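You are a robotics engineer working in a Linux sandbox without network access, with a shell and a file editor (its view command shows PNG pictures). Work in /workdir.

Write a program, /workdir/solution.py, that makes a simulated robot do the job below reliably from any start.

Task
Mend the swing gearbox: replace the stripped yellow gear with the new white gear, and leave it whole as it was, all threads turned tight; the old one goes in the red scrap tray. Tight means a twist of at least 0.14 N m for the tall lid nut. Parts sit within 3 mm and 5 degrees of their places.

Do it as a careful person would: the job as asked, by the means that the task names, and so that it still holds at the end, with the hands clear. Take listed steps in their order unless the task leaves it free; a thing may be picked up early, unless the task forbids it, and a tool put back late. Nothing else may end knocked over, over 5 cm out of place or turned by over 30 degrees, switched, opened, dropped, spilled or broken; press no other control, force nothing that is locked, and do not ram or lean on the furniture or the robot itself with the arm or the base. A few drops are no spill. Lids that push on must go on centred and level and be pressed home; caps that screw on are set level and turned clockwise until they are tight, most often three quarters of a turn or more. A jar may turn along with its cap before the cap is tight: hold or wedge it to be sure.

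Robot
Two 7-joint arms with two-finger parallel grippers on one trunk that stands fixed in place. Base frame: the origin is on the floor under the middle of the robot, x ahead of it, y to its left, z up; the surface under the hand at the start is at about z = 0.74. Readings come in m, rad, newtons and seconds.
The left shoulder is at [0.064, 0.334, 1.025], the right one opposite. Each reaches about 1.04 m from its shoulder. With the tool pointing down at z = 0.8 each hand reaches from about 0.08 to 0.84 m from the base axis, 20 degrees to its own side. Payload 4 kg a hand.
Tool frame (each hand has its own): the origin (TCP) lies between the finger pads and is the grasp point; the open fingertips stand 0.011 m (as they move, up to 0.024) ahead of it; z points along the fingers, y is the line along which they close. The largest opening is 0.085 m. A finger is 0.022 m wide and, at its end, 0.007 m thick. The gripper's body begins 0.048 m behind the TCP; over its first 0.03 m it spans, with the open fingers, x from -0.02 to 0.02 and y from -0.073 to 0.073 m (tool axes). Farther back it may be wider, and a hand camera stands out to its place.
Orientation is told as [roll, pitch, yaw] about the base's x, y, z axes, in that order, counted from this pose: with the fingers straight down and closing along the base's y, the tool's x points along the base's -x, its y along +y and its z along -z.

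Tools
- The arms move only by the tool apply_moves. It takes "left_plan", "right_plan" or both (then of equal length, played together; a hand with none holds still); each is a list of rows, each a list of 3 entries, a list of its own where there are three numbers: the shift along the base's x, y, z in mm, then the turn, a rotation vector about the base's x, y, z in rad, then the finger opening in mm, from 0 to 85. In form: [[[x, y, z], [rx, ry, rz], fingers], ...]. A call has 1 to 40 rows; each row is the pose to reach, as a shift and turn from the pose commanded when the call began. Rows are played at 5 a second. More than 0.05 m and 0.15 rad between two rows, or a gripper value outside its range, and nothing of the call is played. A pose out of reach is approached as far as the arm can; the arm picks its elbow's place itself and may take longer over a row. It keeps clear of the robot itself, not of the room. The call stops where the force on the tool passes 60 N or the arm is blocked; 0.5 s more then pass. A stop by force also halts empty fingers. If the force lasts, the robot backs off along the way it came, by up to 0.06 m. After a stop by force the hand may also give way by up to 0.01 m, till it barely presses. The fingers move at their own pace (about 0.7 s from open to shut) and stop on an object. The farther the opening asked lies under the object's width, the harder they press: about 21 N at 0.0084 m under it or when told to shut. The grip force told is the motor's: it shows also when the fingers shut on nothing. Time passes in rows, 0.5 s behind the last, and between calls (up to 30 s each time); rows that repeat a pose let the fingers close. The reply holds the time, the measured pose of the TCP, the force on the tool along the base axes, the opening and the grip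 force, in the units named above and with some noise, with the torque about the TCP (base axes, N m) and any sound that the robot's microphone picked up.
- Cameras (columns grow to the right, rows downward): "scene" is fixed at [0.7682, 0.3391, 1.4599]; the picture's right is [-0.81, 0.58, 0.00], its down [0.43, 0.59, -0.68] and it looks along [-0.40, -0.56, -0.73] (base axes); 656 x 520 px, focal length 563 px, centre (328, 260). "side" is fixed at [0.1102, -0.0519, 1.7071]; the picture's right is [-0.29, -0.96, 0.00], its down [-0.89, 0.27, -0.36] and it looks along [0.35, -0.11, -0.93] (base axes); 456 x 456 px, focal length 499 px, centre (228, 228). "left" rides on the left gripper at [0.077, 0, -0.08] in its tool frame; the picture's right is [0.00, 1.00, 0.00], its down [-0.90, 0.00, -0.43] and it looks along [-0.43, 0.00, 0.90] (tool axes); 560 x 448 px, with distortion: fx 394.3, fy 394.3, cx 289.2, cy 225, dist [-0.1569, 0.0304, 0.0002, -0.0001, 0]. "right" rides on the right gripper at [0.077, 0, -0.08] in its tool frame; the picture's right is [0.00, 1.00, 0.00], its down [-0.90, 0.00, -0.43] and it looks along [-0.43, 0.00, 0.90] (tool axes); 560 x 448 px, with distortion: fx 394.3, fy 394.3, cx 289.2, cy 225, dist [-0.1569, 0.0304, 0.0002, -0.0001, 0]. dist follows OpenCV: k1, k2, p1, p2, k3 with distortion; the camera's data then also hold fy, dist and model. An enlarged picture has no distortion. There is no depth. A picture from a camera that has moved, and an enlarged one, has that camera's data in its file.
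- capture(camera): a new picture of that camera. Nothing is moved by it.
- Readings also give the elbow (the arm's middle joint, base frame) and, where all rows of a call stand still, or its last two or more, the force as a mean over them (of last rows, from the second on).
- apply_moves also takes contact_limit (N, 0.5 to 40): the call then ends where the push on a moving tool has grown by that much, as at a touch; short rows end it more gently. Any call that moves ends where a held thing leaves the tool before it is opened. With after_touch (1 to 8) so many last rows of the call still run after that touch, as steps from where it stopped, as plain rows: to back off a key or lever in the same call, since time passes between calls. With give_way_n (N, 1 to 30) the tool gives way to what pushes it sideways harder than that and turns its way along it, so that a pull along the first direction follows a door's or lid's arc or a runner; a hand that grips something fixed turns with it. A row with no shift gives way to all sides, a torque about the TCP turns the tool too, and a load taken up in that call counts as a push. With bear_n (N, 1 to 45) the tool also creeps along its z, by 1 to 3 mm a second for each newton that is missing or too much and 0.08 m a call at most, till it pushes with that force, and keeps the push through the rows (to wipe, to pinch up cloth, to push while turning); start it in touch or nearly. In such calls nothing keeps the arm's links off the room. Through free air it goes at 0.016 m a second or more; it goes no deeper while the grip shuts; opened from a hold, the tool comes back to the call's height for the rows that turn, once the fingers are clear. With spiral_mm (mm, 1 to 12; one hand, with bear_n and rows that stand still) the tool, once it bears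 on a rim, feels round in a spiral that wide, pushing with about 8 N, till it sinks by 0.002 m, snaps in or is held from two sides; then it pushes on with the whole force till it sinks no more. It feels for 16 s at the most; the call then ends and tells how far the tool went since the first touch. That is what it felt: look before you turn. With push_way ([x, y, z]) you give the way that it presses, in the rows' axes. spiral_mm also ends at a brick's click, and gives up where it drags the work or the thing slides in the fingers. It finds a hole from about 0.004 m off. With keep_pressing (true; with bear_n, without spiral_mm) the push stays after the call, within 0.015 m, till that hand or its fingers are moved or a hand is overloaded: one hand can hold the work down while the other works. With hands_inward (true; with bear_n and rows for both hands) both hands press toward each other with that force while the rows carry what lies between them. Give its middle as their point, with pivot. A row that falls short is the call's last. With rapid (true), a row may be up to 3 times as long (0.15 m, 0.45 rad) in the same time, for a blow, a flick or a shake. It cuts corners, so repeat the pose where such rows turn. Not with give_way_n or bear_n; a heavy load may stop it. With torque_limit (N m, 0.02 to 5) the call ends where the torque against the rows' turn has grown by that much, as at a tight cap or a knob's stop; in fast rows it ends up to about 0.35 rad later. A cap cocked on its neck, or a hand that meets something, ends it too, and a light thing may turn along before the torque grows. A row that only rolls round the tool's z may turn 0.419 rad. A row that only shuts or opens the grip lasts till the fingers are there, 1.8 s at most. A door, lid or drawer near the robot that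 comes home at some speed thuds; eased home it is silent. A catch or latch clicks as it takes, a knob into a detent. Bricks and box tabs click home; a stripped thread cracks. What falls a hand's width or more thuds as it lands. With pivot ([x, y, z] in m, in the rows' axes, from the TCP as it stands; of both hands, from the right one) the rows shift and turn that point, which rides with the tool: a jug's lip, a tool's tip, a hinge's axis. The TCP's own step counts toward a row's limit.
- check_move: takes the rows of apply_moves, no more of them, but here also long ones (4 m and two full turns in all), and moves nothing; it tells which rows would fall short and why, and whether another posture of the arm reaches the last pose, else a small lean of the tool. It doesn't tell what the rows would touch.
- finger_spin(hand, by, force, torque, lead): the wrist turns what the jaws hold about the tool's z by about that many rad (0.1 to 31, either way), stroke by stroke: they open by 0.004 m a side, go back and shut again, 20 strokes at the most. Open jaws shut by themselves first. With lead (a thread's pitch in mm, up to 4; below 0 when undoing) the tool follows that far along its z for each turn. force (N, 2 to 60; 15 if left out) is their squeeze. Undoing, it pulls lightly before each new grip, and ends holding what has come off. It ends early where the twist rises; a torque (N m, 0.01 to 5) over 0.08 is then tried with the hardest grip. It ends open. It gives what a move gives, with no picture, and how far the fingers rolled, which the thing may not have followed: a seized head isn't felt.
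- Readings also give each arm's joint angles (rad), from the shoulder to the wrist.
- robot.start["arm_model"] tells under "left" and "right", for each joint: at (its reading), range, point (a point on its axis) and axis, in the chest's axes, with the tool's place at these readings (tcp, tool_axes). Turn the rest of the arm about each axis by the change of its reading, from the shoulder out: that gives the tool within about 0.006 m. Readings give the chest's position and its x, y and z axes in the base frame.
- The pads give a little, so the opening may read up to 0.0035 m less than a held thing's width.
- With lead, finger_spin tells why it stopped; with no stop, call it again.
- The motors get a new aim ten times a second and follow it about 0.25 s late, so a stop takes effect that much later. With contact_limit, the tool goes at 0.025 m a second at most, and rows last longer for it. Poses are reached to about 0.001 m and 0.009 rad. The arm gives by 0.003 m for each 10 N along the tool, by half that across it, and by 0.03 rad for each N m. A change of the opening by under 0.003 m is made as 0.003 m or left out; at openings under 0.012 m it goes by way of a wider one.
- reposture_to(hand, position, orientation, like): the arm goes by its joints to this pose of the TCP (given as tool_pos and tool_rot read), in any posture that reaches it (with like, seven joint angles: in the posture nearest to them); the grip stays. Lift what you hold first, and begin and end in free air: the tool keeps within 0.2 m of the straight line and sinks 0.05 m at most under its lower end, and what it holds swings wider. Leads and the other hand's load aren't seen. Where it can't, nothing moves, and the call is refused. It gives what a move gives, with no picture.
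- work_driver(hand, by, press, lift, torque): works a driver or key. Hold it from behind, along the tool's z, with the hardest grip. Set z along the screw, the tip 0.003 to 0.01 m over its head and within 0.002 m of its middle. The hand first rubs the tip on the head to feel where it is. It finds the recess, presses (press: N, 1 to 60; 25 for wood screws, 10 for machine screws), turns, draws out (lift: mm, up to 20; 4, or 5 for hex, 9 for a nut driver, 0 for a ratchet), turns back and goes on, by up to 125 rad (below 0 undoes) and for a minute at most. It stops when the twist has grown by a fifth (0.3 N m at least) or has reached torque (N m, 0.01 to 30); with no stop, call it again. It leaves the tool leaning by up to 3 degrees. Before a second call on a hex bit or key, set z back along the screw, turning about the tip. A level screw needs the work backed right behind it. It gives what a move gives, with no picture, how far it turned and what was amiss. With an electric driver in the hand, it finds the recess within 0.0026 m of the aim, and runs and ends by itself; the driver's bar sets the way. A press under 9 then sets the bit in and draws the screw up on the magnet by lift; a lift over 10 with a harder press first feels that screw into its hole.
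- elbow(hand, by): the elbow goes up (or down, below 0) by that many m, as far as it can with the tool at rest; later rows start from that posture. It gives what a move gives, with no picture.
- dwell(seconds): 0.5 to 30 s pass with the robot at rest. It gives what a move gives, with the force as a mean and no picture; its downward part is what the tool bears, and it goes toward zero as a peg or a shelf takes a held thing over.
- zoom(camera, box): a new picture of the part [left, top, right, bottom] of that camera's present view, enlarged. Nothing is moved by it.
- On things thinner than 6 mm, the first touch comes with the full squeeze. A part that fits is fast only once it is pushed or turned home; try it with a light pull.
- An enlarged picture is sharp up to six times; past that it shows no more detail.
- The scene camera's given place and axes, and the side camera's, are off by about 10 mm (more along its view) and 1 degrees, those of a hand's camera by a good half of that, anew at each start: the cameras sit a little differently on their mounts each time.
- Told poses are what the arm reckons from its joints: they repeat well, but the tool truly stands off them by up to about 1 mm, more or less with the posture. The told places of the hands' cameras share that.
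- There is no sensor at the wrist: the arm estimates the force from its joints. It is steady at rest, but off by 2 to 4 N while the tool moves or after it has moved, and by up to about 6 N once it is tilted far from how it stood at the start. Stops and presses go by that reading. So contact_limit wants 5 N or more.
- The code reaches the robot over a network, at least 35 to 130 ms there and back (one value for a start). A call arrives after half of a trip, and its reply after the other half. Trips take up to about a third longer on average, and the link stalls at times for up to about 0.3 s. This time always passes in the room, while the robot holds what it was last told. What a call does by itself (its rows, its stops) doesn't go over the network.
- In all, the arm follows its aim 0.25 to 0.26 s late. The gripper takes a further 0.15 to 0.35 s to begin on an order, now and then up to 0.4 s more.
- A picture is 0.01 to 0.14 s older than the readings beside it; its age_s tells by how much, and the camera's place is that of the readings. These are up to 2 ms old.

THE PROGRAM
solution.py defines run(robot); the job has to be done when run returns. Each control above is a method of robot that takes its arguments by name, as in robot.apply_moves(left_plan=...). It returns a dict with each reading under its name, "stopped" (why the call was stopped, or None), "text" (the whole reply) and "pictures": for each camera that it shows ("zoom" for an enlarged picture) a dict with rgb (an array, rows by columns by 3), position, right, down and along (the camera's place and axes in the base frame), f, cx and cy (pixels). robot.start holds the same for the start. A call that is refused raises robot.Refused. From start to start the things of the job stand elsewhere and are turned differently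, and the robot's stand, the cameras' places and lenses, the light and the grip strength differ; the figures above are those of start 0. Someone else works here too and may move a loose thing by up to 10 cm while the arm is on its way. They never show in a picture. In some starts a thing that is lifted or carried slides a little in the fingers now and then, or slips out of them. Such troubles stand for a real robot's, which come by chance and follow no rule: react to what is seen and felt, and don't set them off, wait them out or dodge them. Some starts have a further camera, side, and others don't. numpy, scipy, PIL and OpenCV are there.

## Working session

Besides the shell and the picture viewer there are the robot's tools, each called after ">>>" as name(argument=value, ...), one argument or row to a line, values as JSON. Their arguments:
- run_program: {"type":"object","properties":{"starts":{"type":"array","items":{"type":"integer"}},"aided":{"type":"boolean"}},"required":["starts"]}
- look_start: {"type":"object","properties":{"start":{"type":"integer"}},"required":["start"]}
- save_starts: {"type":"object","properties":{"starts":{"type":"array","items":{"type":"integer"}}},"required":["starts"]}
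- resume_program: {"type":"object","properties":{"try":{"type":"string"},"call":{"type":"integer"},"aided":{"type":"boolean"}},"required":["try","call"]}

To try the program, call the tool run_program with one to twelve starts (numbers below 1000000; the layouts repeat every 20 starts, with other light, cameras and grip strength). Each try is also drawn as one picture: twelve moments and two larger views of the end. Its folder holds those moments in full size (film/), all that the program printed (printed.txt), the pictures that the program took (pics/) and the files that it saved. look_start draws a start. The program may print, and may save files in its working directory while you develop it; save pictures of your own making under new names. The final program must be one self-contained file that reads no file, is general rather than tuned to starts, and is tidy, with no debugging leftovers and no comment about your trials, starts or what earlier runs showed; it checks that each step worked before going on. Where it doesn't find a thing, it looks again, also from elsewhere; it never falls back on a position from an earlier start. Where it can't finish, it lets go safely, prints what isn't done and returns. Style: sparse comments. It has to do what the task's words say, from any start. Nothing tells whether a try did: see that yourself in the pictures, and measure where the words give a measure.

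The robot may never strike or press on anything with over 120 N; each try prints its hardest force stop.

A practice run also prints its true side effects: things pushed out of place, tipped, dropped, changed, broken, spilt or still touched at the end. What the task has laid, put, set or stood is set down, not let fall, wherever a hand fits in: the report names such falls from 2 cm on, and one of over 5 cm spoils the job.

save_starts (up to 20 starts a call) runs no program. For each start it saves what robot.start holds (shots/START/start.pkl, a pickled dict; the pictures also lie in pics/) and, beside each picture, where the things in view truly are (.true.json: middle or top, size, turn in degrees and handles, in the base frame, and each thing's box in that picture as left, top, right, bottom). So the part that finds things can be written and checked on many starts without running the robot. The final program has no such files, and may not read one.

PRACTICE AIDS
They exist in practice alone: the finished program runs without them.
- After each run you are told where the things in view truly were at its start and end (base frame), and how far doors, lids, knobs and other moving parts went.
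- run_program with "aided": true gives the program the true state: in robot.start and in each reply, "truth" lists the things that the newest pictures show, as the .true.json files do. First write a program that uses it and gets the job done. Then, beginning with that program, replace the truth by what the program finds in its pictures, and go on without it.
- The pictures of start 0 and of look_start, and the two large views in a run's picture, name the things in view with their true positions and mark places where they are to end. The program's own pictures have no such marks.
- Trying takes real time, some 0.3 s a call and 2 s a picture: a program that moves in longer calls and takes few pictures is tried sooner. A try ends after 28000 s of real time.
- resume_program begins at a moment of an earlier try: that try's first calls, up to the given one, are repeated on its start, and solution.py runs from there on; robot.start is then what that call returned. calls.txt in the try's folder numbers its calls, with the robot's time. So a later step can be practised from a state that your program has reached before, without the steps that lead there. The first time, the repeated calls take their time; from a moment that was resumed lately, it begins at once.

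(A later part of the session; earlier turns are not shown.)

```bash
cd /workdir; cat src/a_core.py
```

```text
"""Replace the stripped gear of the swing gearbox, with the right arm and its hand camera.

Things are found by fitting edge models to pictures. The knob, nuts, lid and spring wait on the parts board
while the gears are swapped. Lengths are in mm, poses are 4 x 4 matrices in the base frame.
"""
import heapq
from collections import namedtuple
from functools import lru_cache
from itertools import islice, product

import cv2
import numpy as np
from scipy.optimize import least_squares
from scipy.spatial.transform import Rotation

PI = np.pi
UP = np.array([0.0, 0.0, 1.0])


class Trouble(Exception):
    """A step did not work and could not be put right."""


# ---------------------------------------------------------------- poses

def pose(place=(0, 0, 0), turn=(0, 0, 0)):
    T = np.eye(4)
    T[:3, :3] = Rotation.from_rotvec(turn).as_matrix()
    T[:3, 3] = place
    return T


def spun(angle):
    return pose(turn=UP * angle)


def raised(T, height):
    return pose(UP * height) @ T


def placed(T, place):
    return pose(np.asarray(place) - T[:3, 3]) @ T


def inverse(T):
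    return np.linalg.inv(T)


def mapped(T, points):
    return np.asarray(points, float) @ T[:3, :3].T + T[:3, 3]


def rotvec(T):
    return Rotation.from_matrix(T[:3, :3]).as_rotvec()


def heading(T):
    return np.arctan2(T[1, 0] - T[0, 1], T[0, 0] + T[1, 1])


def lean(T):
    return np.arccos(np.clip(T[2, 2], -1, 1))


def gap(A, B):
    return np.linalg.norm(A[:3, 3] - B[:3, 3])


def swing(A, B):
    return np.linalg.norm(rotvec(inverse(A) @ B))


def wrap(angle, period=2 * PI):
    return (angle + period / 2) % period - period / 2


def level(angle):
    return np.array([np.cos(angle), np.sin(angle), 0.0])


def unit(vector):
    return vector / np.linalg.norm(vector)


# ---------------------------------------------------------------- shapes

# Styles: 'sharp' shows all edges, 'round' rims and silhouettes, 'line' a flat outline, 'mask' only hides.
Prism = namedtuple('Prism', 'corners z0 z1 style')


def disc(radius, z0, z1, x=0.0, y=0.0, style='round', sides=32):
    angles = np.arange(sides) * 2 * PI / sides
    return Prism(np.c_[np.cos(angles), np.sin(angles)] * radius + [x, y], z0, z1, style)


def ring(radius, z, x=0.0, y=0.0):
    return disc(radius, z, z, x, y, 'line')


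def block(x0, x1, y0, y1, z0, z1, style='sharp'):
    return Prism(np.array([[x0, y0], [x1, y0], [x1, y1], [x0, y1]], float), z0, z1, style)


def shifted(prisms, x, y, z):
    return [Prism(p.corners + [x, y], p.z0 + z, p.z1 + z, p.style) for p in prisms]


class Shape:
    """A union of convex prisms along z, sampled along its edges. Things can lie on its first `floors` prisms."""

    def __init__(self, prisms, step=1.0, floors=0):
        self.prisms, self.floors, self.hulls, rows = prisms, prisms[:floors], [], []
        self.corners = np.array([(*corner, z) for p in prisms for corner in p.corners for z in (p.z0, p.z1)])

        def sample(a, b, faces=np.zeros(6)):
            length = np.linalg.norm(b - a)
            count = max(1, int(length / step + 0.37))
            rows.extend(np.r_[a + (b - a) * (i + 0.5) / count, (b - a) / length, faces] for i in range(count))

        for corners, z0, z1, style in prisms:
            sides = np.roll(corners, -1, axis=0) - corners
            normals = np.c_[sides[:, 1], -sides[:, 0], np.zeros(len(sides))] / np.hypot(*sides.T)[:, None]
            if style != 'line':
                self.hulls.append((np.vstack([normals, UP, -UP]), np.r_[(normals[:, :2] * corners).sum(1), z1, -z0]))
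            for i, corner in enumerate(corners if style != 'mask' else []):
                for z in {z0, z1}:
                    sample(np.r_[corner, z], np.r_[corner + sides[i], z])
                if style != 'line':
                    sample(np.r_[corner, z0], np.r_[corner, z1], np.r_[normals[i - 1], normals[i]] * (style == 'round'))
        self.points, self.tangents, self.before, self.after = np.split(np.reshape(rows, (-1, 12)), 4, axis=1)

    def hides(self, points, eye):
        hidden = np.zeros(len(points), bool)
        for normals, offsets in self.hulls:
            outside = points @ normals.T - offsets + 0.15
            rate = (eye - points) @ normals.T + 1e-9
            crossing = -outside / rate
            entry, leave = np.where(rate < 0, crossing, 0).max(1), np.where(rate > 0, crossing, 1).min(1)
            hidden |= entry.clip(0) < leave.clip(None, 1)
        return hidden

    def distance(self, points):
        return min((points @ normals.T - offsets).max(1).min(initial=np.inf) for normals, offsets in self.hulls)

    def seen_from(self, eye):
        sight = eye - self.points
        index = np.flatnonzero((sight * self.before).sum(1) * (sight * self.after).sum(1) <= 0)
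        return index[~self.hides(self.points[index], eye)]


def tip_reach(opening):
    """How far the fingertips stand ahead of the TCP."""
    return np.interp(opening, [0, 20, 40, 62, 85], [24.3, 23.5, 21.5, 17.5, 11.0])


def paired(boxes, style):
    return [block(-x, x, *sorted((side * y0, side * y1)), z0, z1, style)
            for x, y0, y1, z0, z1 in boxes for side in (-1, 1)]


def finger_mask(opening):
    half, tip = opening / 2, -tip_reach(opening)
    return Shape(paired([(12, half - 0.3, half + 9, tip - 1, tip + 42), (15, half + 5, half + 16, tip + 6, tip + 42),
                         (21, half - 4, half + 45, tip + 36, 70)], 'mask'))


@lru_cache(None)
def gripper(opening):
    """The room that the gripper takes on its way in along its axis, and as it closes."""
    half, tip = opening / 2, -tip_reach(opening - 10)
    fingers = paired([(11, half, half + 7.5, tip, 50), (14, half + 5, half + 15, tip + 16, 50),
                      (20, half, min(half + 42, 73), tip + 38, 78)], 'sharp')
    body = [disc(42, 72, 330, sides=8), block(-100, -30, -17, 17, 72, 115), block(-80, -30, -48, 48, 118, 160),
            block(30, 58, -24, 24, 80, 130)]
    return Shape(fingers + body, 5)


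# ---------------------------------------------------------------- pictures

def told_camera(picture):
    u, _, vt = np.linalg.svd(np.array([picture['right'], picture['down'], picture['along']]).T)
    T = pose(np.array(picture['position']) * 1000)
    T[:3, :3] = u @ vt
    return T


class View:
    """A picture of the hand camera. `fix` is the error of the camera's mount, `screens` what hides the scene."""

    def __init__(self, picture, fix, screens=()):
        self.rgb = np.asarray(picture['rgb'], np.float32)
        self.smooth = cv2.GaussianBlur(self.rgb, (0, 0), 0.8)
        self.focal, self.centre = picture['f'], np.array([picture['cx'], picture['cy']])
        self.lens = np.array(picture.get('dist', np.zeros(5)), float)
        self.told, self.fix, self.screens = told_camera(picture), fix, list(screens)

    @property
    def camera(self):
        return self.told @ self.fix

    @property
    def eye(self):
        return self.camera[:3, 3]

    def pixels(self, local):
        x, y = (local[..., :2] / local[..., 2:].clip(1)).clip(-1.5, 1.5).T
        k1, k2, p1, p2, k3 = self.lens
        r2 = x * x + y * y
        gain = 1 + r2 * (k1 + r2 * (k2 + r2 * k3))
        return self.centre + self.focal * np.array([x * gain + 2 * p1 * x * y + p2 * (r2 + 2 * x * x),
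                                                    y * gain + p1 * (r2 + 2 * y * y) + 2 * p2 * x * y]).T

    def project(self, points):
        return self.pixels(mapped(inverse(self.camera), points))

    def inside(self, uv):
        return ((uv > 4) & (uv < np.array(self.rgb.shape[1::-1]) - 5)).all(-1)

    def clear(self, points, others=()):
        free = self.inside(self.project(points))
        for shape, T in self.screens + list(others):
            index, back = np.flatnonzero(free), inverse(T)
            free[index] = ~shape.hides(mapped(back, points[index]), mapped(back, self.eye))
        return free

    def scale(self, point):
        return self.focal / np.linalg.norm(point - self.eye)

    def onto(self, points, z):
        """Where the lines of sight through these points meet the level z."""
        return self.eye + (points - self.eye) * (z - self.eye[2]) / (points[..., 2:] - self.eye[2])

    def read(self, uv, image=None):
        uv = uv.astype(np.float32)
        return cv2.remap(self.smooth if image is None else image, uv[..., 0], uv[..., 1], cv2.INTER_CUBIC,
                         borderMode=cv2.BORDER_REPLICATE)

    def plan(self, centre, cells, cell):
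        """The picture redrawn on a level grid round `centre`, the grid, and where it is in view."""
        steps = np.arange(-cells, cells + 1) * cell
        grid = centre + np.dstack([*np.meshgrid(steps, steps), np.zeros((len(steps),) * 2)])
        uv = self.project(grid)
        image = cv2.GaussianBlur(self.rgb, (0, 0), max(0.6, 0.5 * cell * self.scale(centre)))
        return self.read(uv, image), grid, self.inside(uv)

    def edges(self, shape, T, others=()):
        """Visible edge points in the shape's frame, with their pixels and normals in the picture."""
        index = shape.seen_from(mapped(inverse(T), self.eye))
        index = index[self.clear(mapped(T, shape.points[index]), others)]
        points = shape.points[index]
        uv = self.project(mapped(T, points))
        along = self.project(mapped(T, points + 0.1 * shape.tangents[index])) - uv
        return points, uv, along[:, ::-1] * [1, -1] / (np.hypot(*along.T)[:, None] + 1e-9)

    def nearest_edges(self, uv, normals, reach):
        """Offsets along the normals to the likeliest edges, and their contrast."""
        steps = np.arange(-reach - 1, reach + 1.01, 0.5)
        lines = uv[:, None] + steps[:, None] * normals[:, None]
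        along = normals[:, None, ::-1] * [1.2, -1.2]
        profile = (self.read(lines - along) + self.read(lines) + self.read(lines + along)) / 3
        slope = np.linalg.norm(profile[:, 2:] - profile[:, :-2], axis=2)
        low, mid, high, steps = slope[:, :-2], slope[:, 1:-1], slope[:, 2:], steps[2:-2]
        peaks = (mid >= low) & (mid > high)
        best = np.arange(len(uv)), np.argmax(peaks * np.sqrt(mid) * np.exp(-1.4 * (steps / reach) ** 2), axis=1)
        curve = np.minimum(low[best] - 2 * mid[best] + high[best], -1e-6)
        return steps[best[1]] + 0.25 * np.clip((low[best] - high[best]) / curve, -1, 1), mid[best] * peaks[best]


def directions(image, floor=3.0):
    """Edge direction at doubled angle, near unit length wherever there is a distinct edge."""
    gx, gy = (np.atleast_3d(cv2.Sobel(image, cv2.CV_32F, *order, scale=1 / 8)) for order in ((1, 0), (0, 1)))
    xx, yy, xy = (gx * gx).sum(2), (gy * gy).sum(2), (gx * gy).sum(2)
    return np.dstack([xx - yy, 2 * xy]) / (xx + yy + floor ** 2 + 3 * np.median(xx + yy))[..., None]


def doubled(normals):
    angle = 2 * np.arctan2(normals[:, 1], normals[:, 0])
    return np.c_[np.cos(angle), np.sin(angle)].astype(np.float32)


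def scan(shape, poses, views, reach, cell, trace=directions, rises=(0,)):
    """Slide each pose by up to `reach`, at any of the `rises`, to where its edges match best; best poses first."""
    centre = np.mean([mapped(T, shape.points.mean(0)) for T in poses], axis=0)
    slide, plans, found = int(reach / cell), [], []
    for view in views:
        outlines = []
        for T in poses:
            index = shape.seen_from(mapped(inverse(T), view.eye))
            points = view.onto(mapped(T, shape.points[index]), centre[2])
            along = view.onto(mapped(T, shape.points[index] + 0.1 * shape.tangents[index]), centre[2]) - points
            outlines.append((np.rint((points - centre)[:, :2] / cell).astype(int), -doubled(along)))
        half = max(np.abs(cells).max() for cells, _ in outlines)
        drifts = np.rint((view.onto(centre + np.outer(rises, UP), centre[2]) - centre)[:, :2] / cell).astype(int)
        image, _, seen = view.plan(centre, half + slide + np.abs(drifts).max(), cell)
        field = cv2.GaussianBlur(trace(image) * seen[..., None], (0, 0), 0.8)
        plans.append((field, outlines, half, drifts + np.abs(drifts).max()))
    for i, T in enumerate(poses):
        scores = np.zeros((len(rises), 2 * slide + 1, 2 * slide + 1), np.float32)
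        for field, outlines, half, corners in plans:
            cells, weights = outlines[i]
            template = np.zeros((2 * half + 1, 2 * half + 1, 2), np.float32)
            np.add.at(template, tuple(cells.T[::-1] + half), weights / len(cells))
            match = cv2.matchTemplate(field, template, cv2.TM_CCORR)
            scores += [match[y:y + 2 * slide + 1, x:x + 2 * slide + 1] for x, y in corners]
        layer, row, column = np.unravel_index(scores.argmax(), scores.shape)
        found.append((scores.max(), pose([(column - slide) * cell, (row - slide) * cell, rises[layer]]) @ T))
    return [T for _, T in sorted(found, key=lambda hit: -hit[0])]


Match = namedtuple('Match', 'pose score')
NO_MATCH = Match(None, 0.0)


def fit(shape, start, views, slack, reaches=(2, 1.2, 0.8, 0.5, 0.4), others=(), axes=np.eye(4), mount_slack=None):
    """Refine a pose on the edges in the views; the score is the share of edges that were found.

    `slack` tells how far the pose may stray along and about `axes` (in the shape's frame). With
    `mount_slack` the views' common mount error is refined too.
    """
    spread = np.r_[slack, () if mount_slack is None else mount_slack]
    x, first_fix, tiny = np.zeros(len(spread)), views[0].fix, 1e-4
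    nudges = [pose(step[:3], step[3:]) for step in np.eye(6) * tiny]
    T, back = start, inverse(axes)
    for reach in np.repeat(reaches, 2):
        system, pull, found, total = np.diag(spread ** -2.0), -x / spread ** 2, 0.0, 0
        for view in views:
            points, uv, normals = view.edges(shape, T, others)
            if len(points) < 8:
                continue
            scale = view.scale(mapped(T, points.mean(0)))
            span = max(2.0, reach * scale)
            offsets, contrast = view.nearest_edges(uv, normals, span)
            distinct = np.clip((contrast - 3) / 6, 0, 1)
            weights = distinct / (1 + (offsets / (0.35 * span)) ** 2) ** 2
            chain = inverse(view.camera) @ T
            chains = [chain @ axes @ N @ back for N in nudges] + [inverse(N) @ chain for N in nudges[:len(x) - 6]]
            J = np.array([((view.pixels(mapped(C, points)) - uv) * normals).sum(1) for C in chains]) / tiny
            weighted = J * weights * 40 / len(points) / (0.15 * span) ** 2
            system += weighted @ J.T
            pull += weighted @ offsets
            found += (distinct * (np.abs(offsets) < 0.4 * span)).sum()
            total += len(points)
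        x += np.linalg.solve(system, pull)
        T = start @ axes @ pose(x[:3], x[3:6]) @ back
        for view in views if len(x) > 6 else ():
            view.fix = first_fix @ pose(x[6:9], x[9:])
    return Match(T, found / max(total, 0.1 * len(shape.points), 1))


def best(matches):
    return max(matches, key=lambda match: match.score, default=NO_MATCH)
```

```bash
cd /workdir; cat src/c_find.py; cat src/z_dev.py; ls dev; ls runs | tail -30
```

```text
# ---------------------------------------------------------------- finding things

def ground(view, z=TABLE):
    """Where the middle of the picture meets the level z."""
    return view.onto(view.eye + view.camera[:3, 2], z)


def spots(views, tint, radius, z, others=()):
    """Places at the level z where a patch of about this radius stands out all round in a tint, strongest first."""
    found, cell = [], radius / 5
    around = np.rint([8 * level(k * PI / 8)[:2] for k in range(16)]).astype(int)
    for view in views:
        image, grid, seen = view.plan(ground(view, z), int(0.75 * (view.eye[2] - z) / cell), cell)
        free = view.clear(grid.reshape(-1, 3), others).reshape(seen.shape)
        shade = np.where(free, tint(image), np.median(tint(image)[seen]))
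        smooth = cv2.GaussianBlur(shade, (0, 0), 0.8)
        surround = np.percentile([np.roll(smooth, shift, (0, 1)) for shift in around], 80, axis=0)
        patches = (cv2.GaussianBlur(shade, (0, 0), 2.2) - surround).astype(np.float32) * free
        peaks = (patches == cv2.dilate(patches, np.ones((11, 11)))) & (patches > 5)
        found += zip(patches[peaks], grid[peaks])
    places = []
    for _, place in sorted(found, key=lambda spot: -spot[0]):
        if all(np.linalg.norm(place - known) > 2 * radius for known in places):
            places.append(place)
    return places


def share_seen(shape, T, view):
    return view.clear(mapped(T, shape.points)).mean()


def find_gearbox(views):
    matches = []
    for view in views:
        for place in spots([view], blue, 10, TABLE + 124)[:2]:
            poses = [pose(place - UP * 124) @ spun(k * PI / 36) for k in range(72)]
            T = scan(WHOLE_GEARBOX, poses, [view], 12, 2)[0]
            T, score = fit(WHOLE_GEARBOX, T, [view], [8, 8, 12, 0.02, 0.02, 0.05], (4, 2.5, 1.5))
            matches.append(Match(T, score * share_seen(WHOLE_GEARBOX, T, view)))
    return best(matches)


def find_oblong(shape, views, shades, others):
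    """Find a flat oblong thing on the table whose redness lies between the two `shades`."""
    matches = []
    for view in views:
        poses = [pose(ground(view)) @ spun(k * PI / 36) for k in range(36)]
        for T in scan(shape, poses, [view], 260, 4, lambda image: directions(red(image)))[:6]:
            middle = mapped(T, [(x, y, 6) for x in (-35, 0, 35) for y in (-25, 0, 25)])
            shade = np.median(red(view.read(view.project(middle)[None])))
            if shades[0] < shade < shades[1] and view.clear(middle, others).mean() > 0.6:
                T, score = fit(shape, T, [view], [6, 6, 1, 0.003, 0.003, 0.06], (5, 3, 1.5), others)
                matches.append(Match(T, score * share_seen(shape, T, view)))
    return best(matches)


def calibrate(views, rough):
    """Find the error of the camera's mount, and the gearbox's pose, from views all round the gearbox."""
    sightings = []
    for view in views:
        view.fix = np.eye(4)
        ahead = mapped(rough, UP * 90) - view.eye
        poses = [pose(ahead * push / np.linalg.norm(ahead)) @ rough @ spun(turn)
                 for push in (-16, -8, 0, 8, 16) for turn in (-0.04, 0, 0.04)]
        T, score = best(fit(WHOLE_GEARBOX, T, [view], [8, 8, 12, 0.02, 0.02, 0.05], (4, 2.5, 1.5, 0.8))
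                        for T in scan(WHOLE_GEARBOX, poses, [view], 36, 1.5)[:2])
        if score > 0.5:
            sightings.append((view, T))
    if len(sightings) < 4:
        return NO_MATCH
    marks = WHOLE_GEARBOX.points[::25]

    def misfit(x):
        fix, T = pose(x[:3], x[3:6]), rough @ pose(x[6:9], x[9:])
        errors = [view.pixels(mapped(inverse(view.told @ fix) @ T, marks)) - view.project(mapped(seen, marks))
                  for view, seen in sightings]
        return np.r_[np.ravel(errors), x / [6, 6, 10, 0.015, 0.015, 0.015, 20, 20, 2, 0.003, 0.003, 0.1]]

    x = least_squares(misfit, np.zeros(12), loss='soft_l1', x_scale=[1, 1, 1, 0.01, 0.01, 0.01] * 2).x
    for view in views:
        view.fix = pose(x[:3], x[3:6])
    return fit(WHOLE_GEARBOX, rough @ pose([x[6], x[7], 0], UP * x[11]), views, [3, 3, 1, 0.003, 0.003, 0.02],
               (2, 1.2, 0.8, 0.5), mount_slack=[3, 3, 3, 0.01, 0.01, 0.01])


def levels(point, view, others):
    """The heights of the faces on which a part seen at this point may rest."""
    tops = set()
    for shape, T in others:
        for prism in shape.floors:
            local = mapped(inverse(T), view.onto(point, T[2, 3] + prism.z1 + 8))[:2]
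            if (local > prism.corners.min(0) - 12).all() and (local < prism.corners.max(0) + 12).all():
                tops.add(round(T[2, 3] + prism.z1))
    return tops


def credit(part, T, views, others):
    """How well the views bear out a pose of a loose part: by its edges, its colour, and how much of it would show."""
    core = mapped(T, np.outer(np.linspace(part.hollow + 4, part.height - 4, 7), UP))
    if any(other.distance(mapped(inverse(P), core)) < -3.4 for other, P in others):
        return 0.0
    shape, edges, colour, shown = part.outline(T), [], [], []
    inner = mapped(T, part.centre + (shape.points[::3] - part.centre) * [0.7, 0.7, 0.85])
    for view in views:
        rgb, clear = view.read(view.project(inner)[None])[0], view.clear(inner, others)
        colour.append(np.average(part.coloured(rgb), weights=clear + 1e-6))
        edges.append(fit(shape, T, [view], [0.3] * 3 + [1e-3] * 3, (0.7, 0.45), others).score)
        shown.append(clear.mean() + 1e-6)
    return np.average(edges, weights=shown) * min(1, np.average(colour, weights=shown) + 0.15) * np.mean(shown) ** 0.25


def refit(part, start, views, others, slant):
    """Refine a loose part's pose, letting it lean by about `slant`. It is unlikely to lean with nothing near."""
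    slack, reaches = [part.size / 8] * 3 + [slant, slant, part.spin_slack], np.geomspace(0.14 * part.size, 0.7, 3)
    T, _ = fit(part.outline(start), start, views, slack, reaches, others, pose(part.centre))
    odds, middle = 0.9 if slant > 0.01 else 1.0, mapped(T, [part.centre])
    if all(shape is ROOM or shape.distance(mapped(inverse(P), middle)) > 1.5 * part.size for shape, P in others):
        odds *= np.clip(1 - 3 * min(abs(lean(T) - rest) - 0.12 * (0 < rest < 3) for rest, _ in part.rests), 0.5, 1)
    return Match(T, odds * credit(part, T, views, others))


def tilted(part, middle, tilt):
    """The poses of a part with this middle and tilt."""
    count = max(1, round(30 * np.sin(tilt)))
    spins = part.spins(0.072 if count == 1 else min(PI / 12, (part.period or 0) / 2))
    return [pose(middle) @ spun(yaw) @ pose(turn=(tilt, 0, 0)) @ spun(spin - yaw) @ pose(-part.centre)
            for yaw in np.arange(count) * 2 * PI / count for spin in spins]


def find_lying(part, point, views, others):
    """Find a loose part that lies on a level face near a point of the first view."""
    matches = []
    for z, (tilt, height) in product(levels(point, views[0], others), part.rests):
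        slanted, poses = 0 < tilt < 3, tilted(part, views[0].onto(point, z + height), tilt)
        for start in scan(part.outline(poses[0]), poses, views[:1], part.size + 8, part.size / 25, part.trace)[:2]:
            for slant in [0.12] + [1e-3] * (not slanted):
                match = refit(part, start, views, others, slant)
                if slanted or mapped(match.pose, part.corners)[:, 2].min() > z - 4:
                    matches.append(match)
    return best(matches)


def find_propped(part, point, views, others):
    """Find a loose part that leans or hangs in any way, from several views."""
    matches, rises = [], np.arange(-12, 13, 2)
    for z, tilt in product(levels(point, views[0], others), np.arange(0.2, max(part.rests)[0], 0.21)):
        poses = tilted(part, views[0].onto(point, z + part.size + 2), tilt)
        start = scan(part.outline(poses[0]), poses, views, part.size + 12, part.size / 25, part.trace, rises)[0]
        matches.append(refit(part, start, views, others, 0.12))
    return best(matches)


def find_part(part, point, views, others):
    lying = find_lying(part, point, views, others)
    if lying.score > (0.5 if len(views) > 1 else 0.3):
        return lying
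    T, score = find_propped(part, point, views, others)
    return best([lying, Match(T, 0.92 * score)])


def follow(shape, T, views, others, reach):
    """Measure anew a thing that stands on the table and may have been shifted by up to `reach`."""
    slack = [2, 2, 0.05, 1e-4, 1e-4, 0.02]
    still = fit(shape, T, views, [0.4, 0.4, 0.05, 1e-4, 1e-4, 0.003], (1.2, 0.8, 0.5), others)
    match = fit(shape, T, views, slack, (2, 1.2, 0.8, 0.5), others)
    match = match if match.score > 1.15 * still.score else still
    if match.score > 0.5:
        return match
    poses = scan(shape, [T @ spun(turn) for turn in np.arange(-6, 7) * 0.03], views[:1], reach, 1.5)
    moved = best(fit(shape, T, views, slack, (2, 1.2, 0.8, 0.5), others) for T in poses[:2])
    return moved if moved.score > 1.25 * match.score else match



# ======== development only ========
import pickle, time, traceback
np.set_printoptions(precision=2, suppress=True, linewidth=200)
_LOG = open('log.txt', 'w'); _S = dict(t=0., ey=0., truth={}, views=[], job=None, n=0)
def log(*a): print('%6.1f #%d' % (_S['t'], _S['n']), *a, file=_LOG, flush=True)
def fmt(T): return 'None' if T is None else '%s r%s' % (T[:3, 3].round(2), np.r_[rotvec(spun(-heading(T)) @ T)[:2], heading(T)].round(3).tolist())
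def _swivel(rep):
    T = pose(np.array(rep['right_tool_pos']) * 1000, Rotation.from_euler('xyz', rep['right_tool_rot']).as_rotvec())
    inward = np.cross(UP, mapped(T, UP * 290) - SHOULDER)
    return (np.array(rep['right_elbow']) * 1000 - SHOULDER) @ inward / np.linalg.norm(inward) - 45 * (1.3 - wrist_yaw(T))
class _Robot:
    def __init__(s, r): s._r = r; s.start = r.start; s.Refused = r.Refused
    def __getattr__(s, name):
        f = getattr(s._r, name)
        def call(**kw):
            rep = f(**kw); _S['n'] += 1
            if 'time_s' in rep: _S['t'] = rep['time_s']
            for t in rep.get('truth', []):
                if 'centre' not in t: continue
                new = (tuple(t['centre']), t.get('yaw'), t.get('tilt')); old = _S['truth'].setdefault(t['name'], [])
                if new not in old[-(3 if 'nut' in t['name'] else 1):]:
                    if 'shorts' not in t['name']: log('        TRUE', t['name'], *new)
                    old.append(new)
            if 'right_tool_pos' in rep:
                _S['ey'] = min(_S['ey'], rep['right_elbow'][1])
                extra = [l.replace('the force on the tool changed by as much as was asked; the commanded pose now', 'TOUCH')[:170] for l in rep['text'].split('\n') if l and not l.startswith(('left_', 'right_', 'chest', 'time_s', 'right joints'))]
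                opt = {k: v for k, v in kw.items() if 'plan' not in k and k not in ('position', 'orientation', 'like', 'hand')}
                log('    ', name[:6], len(kw.get('right_plan', [])), opt or '', np.array(rep['right_tool_pos']) * 1000, np.array(rep['right_tool_rot']).tolist(),
                    'F', np.array(rep['right_contact_force']), 'Tz', rep['right_wrist_torque'][2], 'w%.1f g%.0f ey%.2f sw%.0f q7 %.2f' % (rep['right_grip_width'] * 1000, rep['right_grip_force'], rep['right_elbow'][1], _swivel(rep), rep['right_joint angles'][6]), *extra)
            elif name == 'check_move' and 'every row' not in rep['text']: log('    CHECK', rep['text'][:300].replace('\n', ' '))
            return rep
        return call
def _wrap(cls, name, show):
    f = getattr(cls, name)
    def g(self, *a, **k):
        pre = show(self, a, None, True)
        if pre: log(name, pre)
        r = f(self, *a, **k)
        post = show(self, a, r, False)
        if post: log('  ->', name, post)
        return r
    setattr(cls, name, g)
for _n in ('take', 'put', 'seek', 'find_support', 'unscrew', 'screw', 'lower', 'lay_down', 'grip', 'push_home'):
    _wrap(Job, _n, lambda s, a, r, pre: a[0].name if pre else '%s %s %s' % (a[0].name, r, fmt(a[0].pose)))
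for _n in ('find_on_post', 'find_loose'):
    _wrap(Job, _n, lambda s, a, r, pre: None if pre else '%s %.2f %s' % (a[0].name, r.score, fmt(r.pose)))
_wrap(Job, 'choose_grasp', lambda s, a, r, pre: None if pre else '%s hand %s w%.0f o%.0f proper %s clr %.1f' % (a[0].name, fmt(a[0].pose @ r.local), r.width, r.opening, r.proper, s.clearance(a[0].pose @ r.local, r.opening, *[a[0]] * bool(a[0].place))))
_wrap(Job, 'track', lambda s, a, r, pre: None if pre else '%s %s %s' % (a[0].name, r, fmt(a[0].pose)))
_wrap(Job, 'sight', lambda s, a, r, pre: None if pre else '%s %s local %s' % (a[0].name, r, fmt(a[0].local)))
_wrap(Job, 'sight_held', lambda s, a, r, pre: '%s was %s' % (a[0].name, fmt(a[0].local)) if pre else '%s %s local %s' % (a[0].name, r, fmt(a[0].local)))
_names = {id(v): k for k, v in globals().items() if isinstance(v, Shape)}
_fit = fit
def fit(shape, start, views, *a, **k):
    m = _fit(shape, start, views, *a, **k)
    if not _S.get('quiet'): log('       fit', _names.get(id(shape)), '%.2f' % m.score, 'moved', (m.pose - start)[:3, 3])
    return m
def _quiet(name):
    f = globals()[name]
    def g(*a, **k):
        _S['quiet'] = True; t = time.process_time(); m = f(*a, **k); _S['quiet'] = False
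        log('  ', name, '%.2f' % m.score, fmt(m.pose), '%.1fs' % (time.process_time() - t)); return m
    globals()[name] = g
for _n in ('find_gearbox', 'find_oblong', 'calibrate', 'find_part'): _quiet(_n)
_view = Hand.view
def _viewlog(self, reply):
    v = _view(self, reply); job = _S['job']
    pic = dict(next(iter(reply['pictures'].values()))); pic['rgb'] = cv2.imencode('.png', np.asarray(pic['rgb']))[1]
    _S['views'].append(dict(n=_S['n'], t=_S['t'], pic=pic, hand=self.pose, aim=self.aim, w=self.width, fix=self.fix, held=self.held and self.held.name,
                            things=[(t.name, _names[id(t.shape)], t.pose) for t in job.things if t.local is not None], truth=reply.get('truth')))
    if 'zoom' not in reply['pictures']: log('      look', len(_S['views']) - 1, 'pose-aim', (self.pose - self.aim)[:3, 3], (rotvec(self.pose @ inverse(self.aim)) * 1000).round())
    return v
Hand.view = _viewlog
_init = Job.__init__
def _jinit(self, robot): _S['job'] = self; _init(self, robot)
Job.__init__ = _jinit
_run = run
def run(robot):
    try: _run(_Robot(robot))
    except BaseException: log(traceback.format_exc()); print(traceback.format_exc()[-600:])
    finally:
        print('t=%.0f elbow %.2f calls %d' % (_S['t'], _S['ey'], _S['n'])); pickle.dump(_S['views'], open('views.pkl', 'wb'))
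build.sh
dg.py
drops.py
ds.py
ed.py
el.py
fix.pkl
fix2.pkl
found_lid.pkl
found_nut.pkl
found_spring.pkl
lg.sh
mk.sh
mkcases.py
mont.py
show.py
sm.sh
src_035
src_036
src_039
src_040
src_041
sw.py
t1.py
t10.py
t11.py
t12.py
t13.py
t14.py
t15.py
t16.py
t17.py
t18.py
t19.py
t2.py
t20.py
t21.py
t22.py
t23.py
t24.py
t25.py
t26.py
t27.py
t3.py
t4.py
t5.py
t6.py
t7.py
t8.py
t9.py
truth.py
vis.py
vw.py
x_belief.py
x_drop.py
x_near.py
x_side.py
x_spring.py
x_tight.py
xlib.py
036_start16
036_start7
036_start9
037_start101
037_start103
037_start106
037_start108
037_start110
037_start112
037_start115
037_start117
038_start106
039_start103
039_start106
039_start112
040_start104
040_start105
040_start109
041_start72
041_start73
041_start74
041_start75
041_start76
041_start77
041_start78
041_start79
041_start80
041_start81
041_start82
041_start83
```

```bash
cd /workdir; ls runs/041_start76; ls runs/041_start76/pics | tr '\n' ' '; echo; sed -n 160,345p runs/041_start76/calls.txt | cut -c1-220
```

```text
calls.txt
film
film.png
pics
printed.txt
solution.py
000_left.json 000_left.png 000_right.json 000_right.png 000_scene.json 000_scene.png 000_side.json 000_side.png 005_right.json 005_right.png 007_right.json 007_right.png 010_right.json 010_right.png 013_right.json 013_right.png 015_right.json 015_right.png 017_right.json 017_right.png 020_right.json 020_right.png 023_right.json 023_right.png 025_right.json 025_right.png 028_right.json 028_right.png 030_right.json 030_right.png 033_right.json 033_right.png 035_right.json 035_right.png 036_zoom.json 036_zoom.png 039_right.json 039_right.png 040_zoom.json 040_zoom.png 042_right.json 042_right.png 043_zoom.json 043_zoom.png 046_right.json 046_right.png 047_zoom.json 047_zoom.png 053_right.json 053_right.png 054_zoom.json 054_zoom.png 071_right.json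 071_right.png 072_zoom.json 072_zoom.png 075_right.json 075_right.png 076_zoom.json 076_zoom.png 078_right.json 078_right.png 079_zoom.json 079_zoom.png 082_right.json 082_right.png 083_zoom.json 083_zoom.png 086_right.json 086_right.png 087_zoom.json 087_zoom.png 097_right.json 097_right.png 098_zoom.json 098_zoom.png 104_right.json 104_right.png 105_zoom.json 105_zoom.png 110_right.json 110_right.png 111_zoom.json 111_zoom.png 155_right.json 155_right.png 156_zoom.json 156_zoom.png 161_right.json 161_right.png 162_zoom.json 162_zoom.png 167_right.json 167_right.png 168_zoom.json 168_zoom.png 206_right.json 206_right.png 207_zoom.json 207_zoom.png 209_right.json 209_right.png 210_zoom.json 210_zoom.png 212_right.json 212_right.png 213_zoom.json 213_zoom.png 215_right.json 215_right.png 216_zoom.json 216_zoom.png 218_right.json 218_right.png 219_zoom.json 219_zoom.png 221_right.json 221_right.png 222_zoom.json 222_zoom.png 224_right.json 224_right.png 225_zoom.json 225_zoom.png 228_right.json 228_right.png 229_zoom.json 229_zoom.png 231_right.json 231_right.png 232_zoom.json 232_zoom.png 234_right.json 234_right.png 235_zoom.json 235_zoom.png 238_right.json 238_right.png 239_zoom.json 239_zoom.png 240_zoom.json 240_zoom.png 242_right.json 242_right.png 243_zoom.json 243_zoom.png 245_right.json 245_right.png 246_zoom.json 246_zoom.png 248_right.json 248_right.png 249_zoom.json 249_zoom.png 254_right.json 254_right.png 255_zoom.json 255_zoom.png 260_right.json 260_right.png 261_zoom.json 261_zoom.png 265_right.json 265_right.png 266_zoom.json 266_zoom.png 269_right.json 269_right.png 270_zoom.json 270_zoom.png 272_right.json 272_right.png 273_zoom.json 273_zoom.png 275_right.json 275_right.png 276_zoom.json 276_zoom.png 278_right.json 278_right.png 279_zoom.json 279_zoom.png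 282_right.json 282_right.png 283_zoom.json 283_zoom.png 285_right.json 285_right.png 286_zoom.json 286_zoom.png 288_right.json 288_right.png 289_zoom.json 289_zoom.png 290_zoom.json 290_zoom.png 292_right.json 292_right.png 293_zoom.json 293_zoom.png 295_right.json 295_right.png 296_zoom.json 296_zoom.png 299_right.json 299_right.png 300_zoom.json 300_zoom.png 304_right.json 304_right.png 305_zoom.json 305_zoom.png 310_right.json 310_right.png 311_zoom.json 311_zoom.png 313_right.json 313_right.png 314_zoom.json 314_zoom.png 316_right.json 316_right.png 317_zoom.json 317_zoom.png 319_right.json 319_right.png 320_zoom.json 320_zoom.png 325_right.json 325_right.png 326_zoom.json 326_zoom.png 331_right.json 331_right.png 332_zoom.json 332_zoom.png 334_right.json 334_right.png 335_zoom.json 335_zoom.png 337_right.json 337_right.png 338_zoom.json 338_zoom.png 340_right.json 340_right.png 341_zoom.json 341_zoom.png 348_right.json 348_right.png 349_zoom.json 349_zoom.png 363_right.json 363_right.png 364_zoom.json 364_zoom.png 366_right.json 366_right.png 367_zoom.json 367_zoom.png 369_right.json 369_right.png 370_zoom.json 370_zoom.png 372_right.json 372_right.png 373_zoom.json 373_zoom.png 377_right.json 377_right.png 378_zoom.json 378_zoom.png 
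160 392.8 s apply_moves
161 400.2 s apply_moves
162 402.0 s apply_moves
163 404.1 s apply_moves
164 404.2 s check_move
165 405.6 s apply_moves
166 407.2 s apply_moves
167 408.0 s apply_moves
168 415.3 s apply_moves
169 415.4 s capture
170 415.5 s zoom
171 417.6 s apply_moves
172 417.7 s capture
173 417.9 s zoom
174 421.3 s apply_moves
175 421.4 s capture
176 421.6 s zoom
177 426.0 s apply_moves
178 426.1 s capture
179 426.3 s zoom
180 428.3 s apply_moves
181 428.4 s capture
182 428.6 s zoom
183 432.1 s apply_moves
184 432.2 s capture
185 432.3 s zoom
186 436.6 s apply_moves
187 436.8 s capture
188 437.4 s zoom
189 440.4 s apply_moves
190 440.5 s capture
191 440.7 s zoom
192 442.8 s apply_moves
193 442.9 s capture
194 443.1 s zoom
195 446.6 s apply_moves
196 446.7 s capture
197 446.8 s zoom
198 462.8 s apply_moves
199 462.9 s capture
200 463.5 s zoom
201 464.4 s zoom
202 473.1 s apply_moves
203 473.2 s capture
204 473.4 s zoom
205 475.4 s apply_moves
206 475.6 s capture
207 475.8 s zoom
208 479.2 s apply_moves
209 479.4 s capture
210 479.5 s zoom
211 489.4 s check_move
212 491.2 s apply_moves
213 496.1 s apply_moves
214 496.2 s capture
215 496.3 s zoom
216 498.0 s apply_moves
217 499.7 s apply_moves
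218 501.1 s apply_moves
219 504.8 s apply_moves
220 504.9 s capture
221 505.4 s zoom
222 508.2 s apply_moves
223 511.1 s reposture_to
224 513.4 s apply_moves
225 513.5 s capture
226 513.6 s zoom
227 515.7 s apply_moves
228 515.8 s capture
229 515.9 s zoom
230 519.4 s apply_moves
231 519.5 s capture
232 519.6 s zoom
233 534.7 s apply_moves
234 534.8 s capture
235 535.3 s zoom
236 542.2 s apply_moves
237 542.3 s capture
238 542.4 s zoom
239 544.5 s apply_moves
240 544.6 s capture
241 544.7 s zoom
242 548.2 s apply_moves
243 548.3 s capture
244 548.5 s zoom
245 557.8 s apply_moves
246 557.9 s capture
247 558.6 s zoom
248 560.1 s zoom
249 569.2 s apply_moves
250 569.3 s capture
251 569.4 s zoom
252 571.5 s apply_moves
253 571.6 s capture
254 571.8 s zoom
255 575.2 s apply_moves
256 575.4 s capture
257 575.5 s zoom
258 584.9 s apply_moves
259 588.0 s reposture_to
260 595.2 s apply_moves
261 595.4 s capture
262 595.8 s zoom
263 604.6 s apply_moves
264 605.4 s reposture_to
265 607.5 s apply_moves
266 607.6 s capture
267 608.1 s zoom
268 610.9 s apply_moves
269 611.1 s capture
270 611.2 s zoom
271 613.3 s apply_moves
272 613.4 s capture
273 613.5 s zoom
274 617.0 s apply_moves
275 617.1 s capture
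276 617.3 s zoom
277 632.6 s check_move
278 637.8 s apply_moves
279 642.7 s apply_moves
280 642.8 s capture
281 642.9 s zoom
282 644.1 s apply_moves
283 645.9 s apply_moves
284 647.4 s apply_moves
285 655.2 s apply_moves
286 655.3 s capture
287 655.8 s zoom
288 658.2 s apply_moves
289 658.4 s capture
290 658.5 s zoom
291 660.6 s apply_moves
292 660.7 s capture
293 660.9 s zoom
294 664.3 s apply_moves
295 664.4 s capture
296 664.5 s zoom
297 680.4 s check_move
298 684.2 s apply_moves
299 687.4 s reposture_to
300 690.4 s apply_moves
301 695.2 s apply_moves
302 695.4 s capture
303 695.5 s zoom
304 696.7 s apply_moves
305 699.1 s apply_moves
306 704.9 s apply_moves
307 708.0 s apply_moves
308 708.4 s check_move
309 711.7 s apply_moves
310 717.1 s apply_moves
311 718.5 s apply_moves
312 720.8 s apply_moves
313 722.0 s apply_moves
314 723.9 s apply_moves
315 727.2 s apply_moves
316 727.3 s capture
317 727.8 s zoom
318 730.2 s apply_moves
319 730.4 s capture
320 730.5 s zoom
321 732.6 s apply_moves
322 732.7 s capture
323 732.8 s zoom
324 736.2 s apply_moves
325 736.4 s capture
326 736.5 s zoom
327 742.6 s check_move
328 746.5 s apply_moves
329 751.3 s apply_moves
330 751.4 s capture
331 751.5 s zoom
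332 752.7 s apply_moves
333 755.1 s apply_moves
334 760.9 s apply_moves
335 764.0 s apply_moves
336 764.4 s check_move
337 772.7 s apply_moves
338 777.9 s apply_moves
339 779.1 s apply_moves
340 779.5 s check_move
341 781.3 s apply_moves
342 786.2 s apply_moves
343 787.4 s apply_moves
344 787.8 s check_move
345 788.1 s check_move
```

```bash
cd /workdir; cat > /tmp/mm.py <<'E'
import sys,cv2,numpy as np,glob
d=sys.argv[1]; ids=sys.argv[2].split(',')
ims=[]
for i in ids:
    f=glob.glob(f'runs/{d}/pics/{int(i):03d}_*.png')[0]
    im=cv2.resize(cv2.imread(f),(480,384)); cv2.putText(im,i,(5,20),0,0.7,(0,255,255),2); ims.append(im)
while len(ims)%4: ims.append(np.zeros_like(ims[0]))
cv2.imwrite('/tmp/m.png',np.vstack([np.hstack(ims[i:i+4]) for i in range(0,len(ims),4)]))
E
python3 /tmp/mm.py 041_start76 238,243,254,255,299,319,320,340,341,348,349,363,366,369,377,378; tail -60 runs/041_start76/calls.txt | tr '\n' ';'; cat runs/041_start76/printed.txt
```

```text
318 730.2 s apply_moves;319 730.4 s capture;320 730.5 s zoom;321 732.6 s apply_moves;322 732.7 s capture;323 732.8 s zoom;324 736.2 s apply_moves;325 736.4 s capture;326 736.5 s zoom;327 742.6 s check_move;328 746.5 s apply_moves;329 751.3 s apply_moves;330 751.4 s capture;331 751.5 s zoom;332 752.7 s apply_moves;333 755.1 s apply_moves;334 760.9 s apply_moves;335 764.0 s apply_moves;336 764.4 s check_move;337 772.7 s apply_moves;338 777.9 s apply_moves;339 779.1 s apply_moves;340 779.5 s check_move;341 781.3 s apply_moves;342 786.2 s apply_moves;343 787.4 s apply_moves;344 787.8 s check_move;345 788.1 s check_move;346 790.5 s apply_moves;347 795.8 s apply_moves;348 797.0 s apply_moves;349 797.4 s check_move;350 797.8 s check_move;351 799.9 s apply_moves;352 805.3 s apply_moves;353 806.5 s apply_moves;354 806.9 s check_move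;355 812.5 s apply_moves;356 816.8 s reposture_to;357 819.8 s apply_moves;358 825.3 s apply_moves;359 826.5 s apply_moves;360 826.9 s check_move;361 829.4 s apply_moves;362 834.6 s apply_moves;363 835.8 s apply_moves;364 836.2 s check_move;365 836.5 s check_move;366 838.9 s apply_moves;367 844.3 s apply_moves;368 845.7 s apply_moves;369 846.0 s check_move;370 846.4 s check_move;371 848.7 s apply_moves;372 854.1 s apply_moves;373 855.5 s apply_moves;374 857.4 s apply_moves;375 858.9 s apply_moves;376 860.7 s apply_moves;377 866.5 s apply_moves;Stopped: no spot was reached for the lid nut. Not done: take off the lid nut, take off the lid, take off the spring, take off the old gear, fit the new gear, fit the spring, fit the lid, fit the lid nut, fit the lid nut, fit the knob
```

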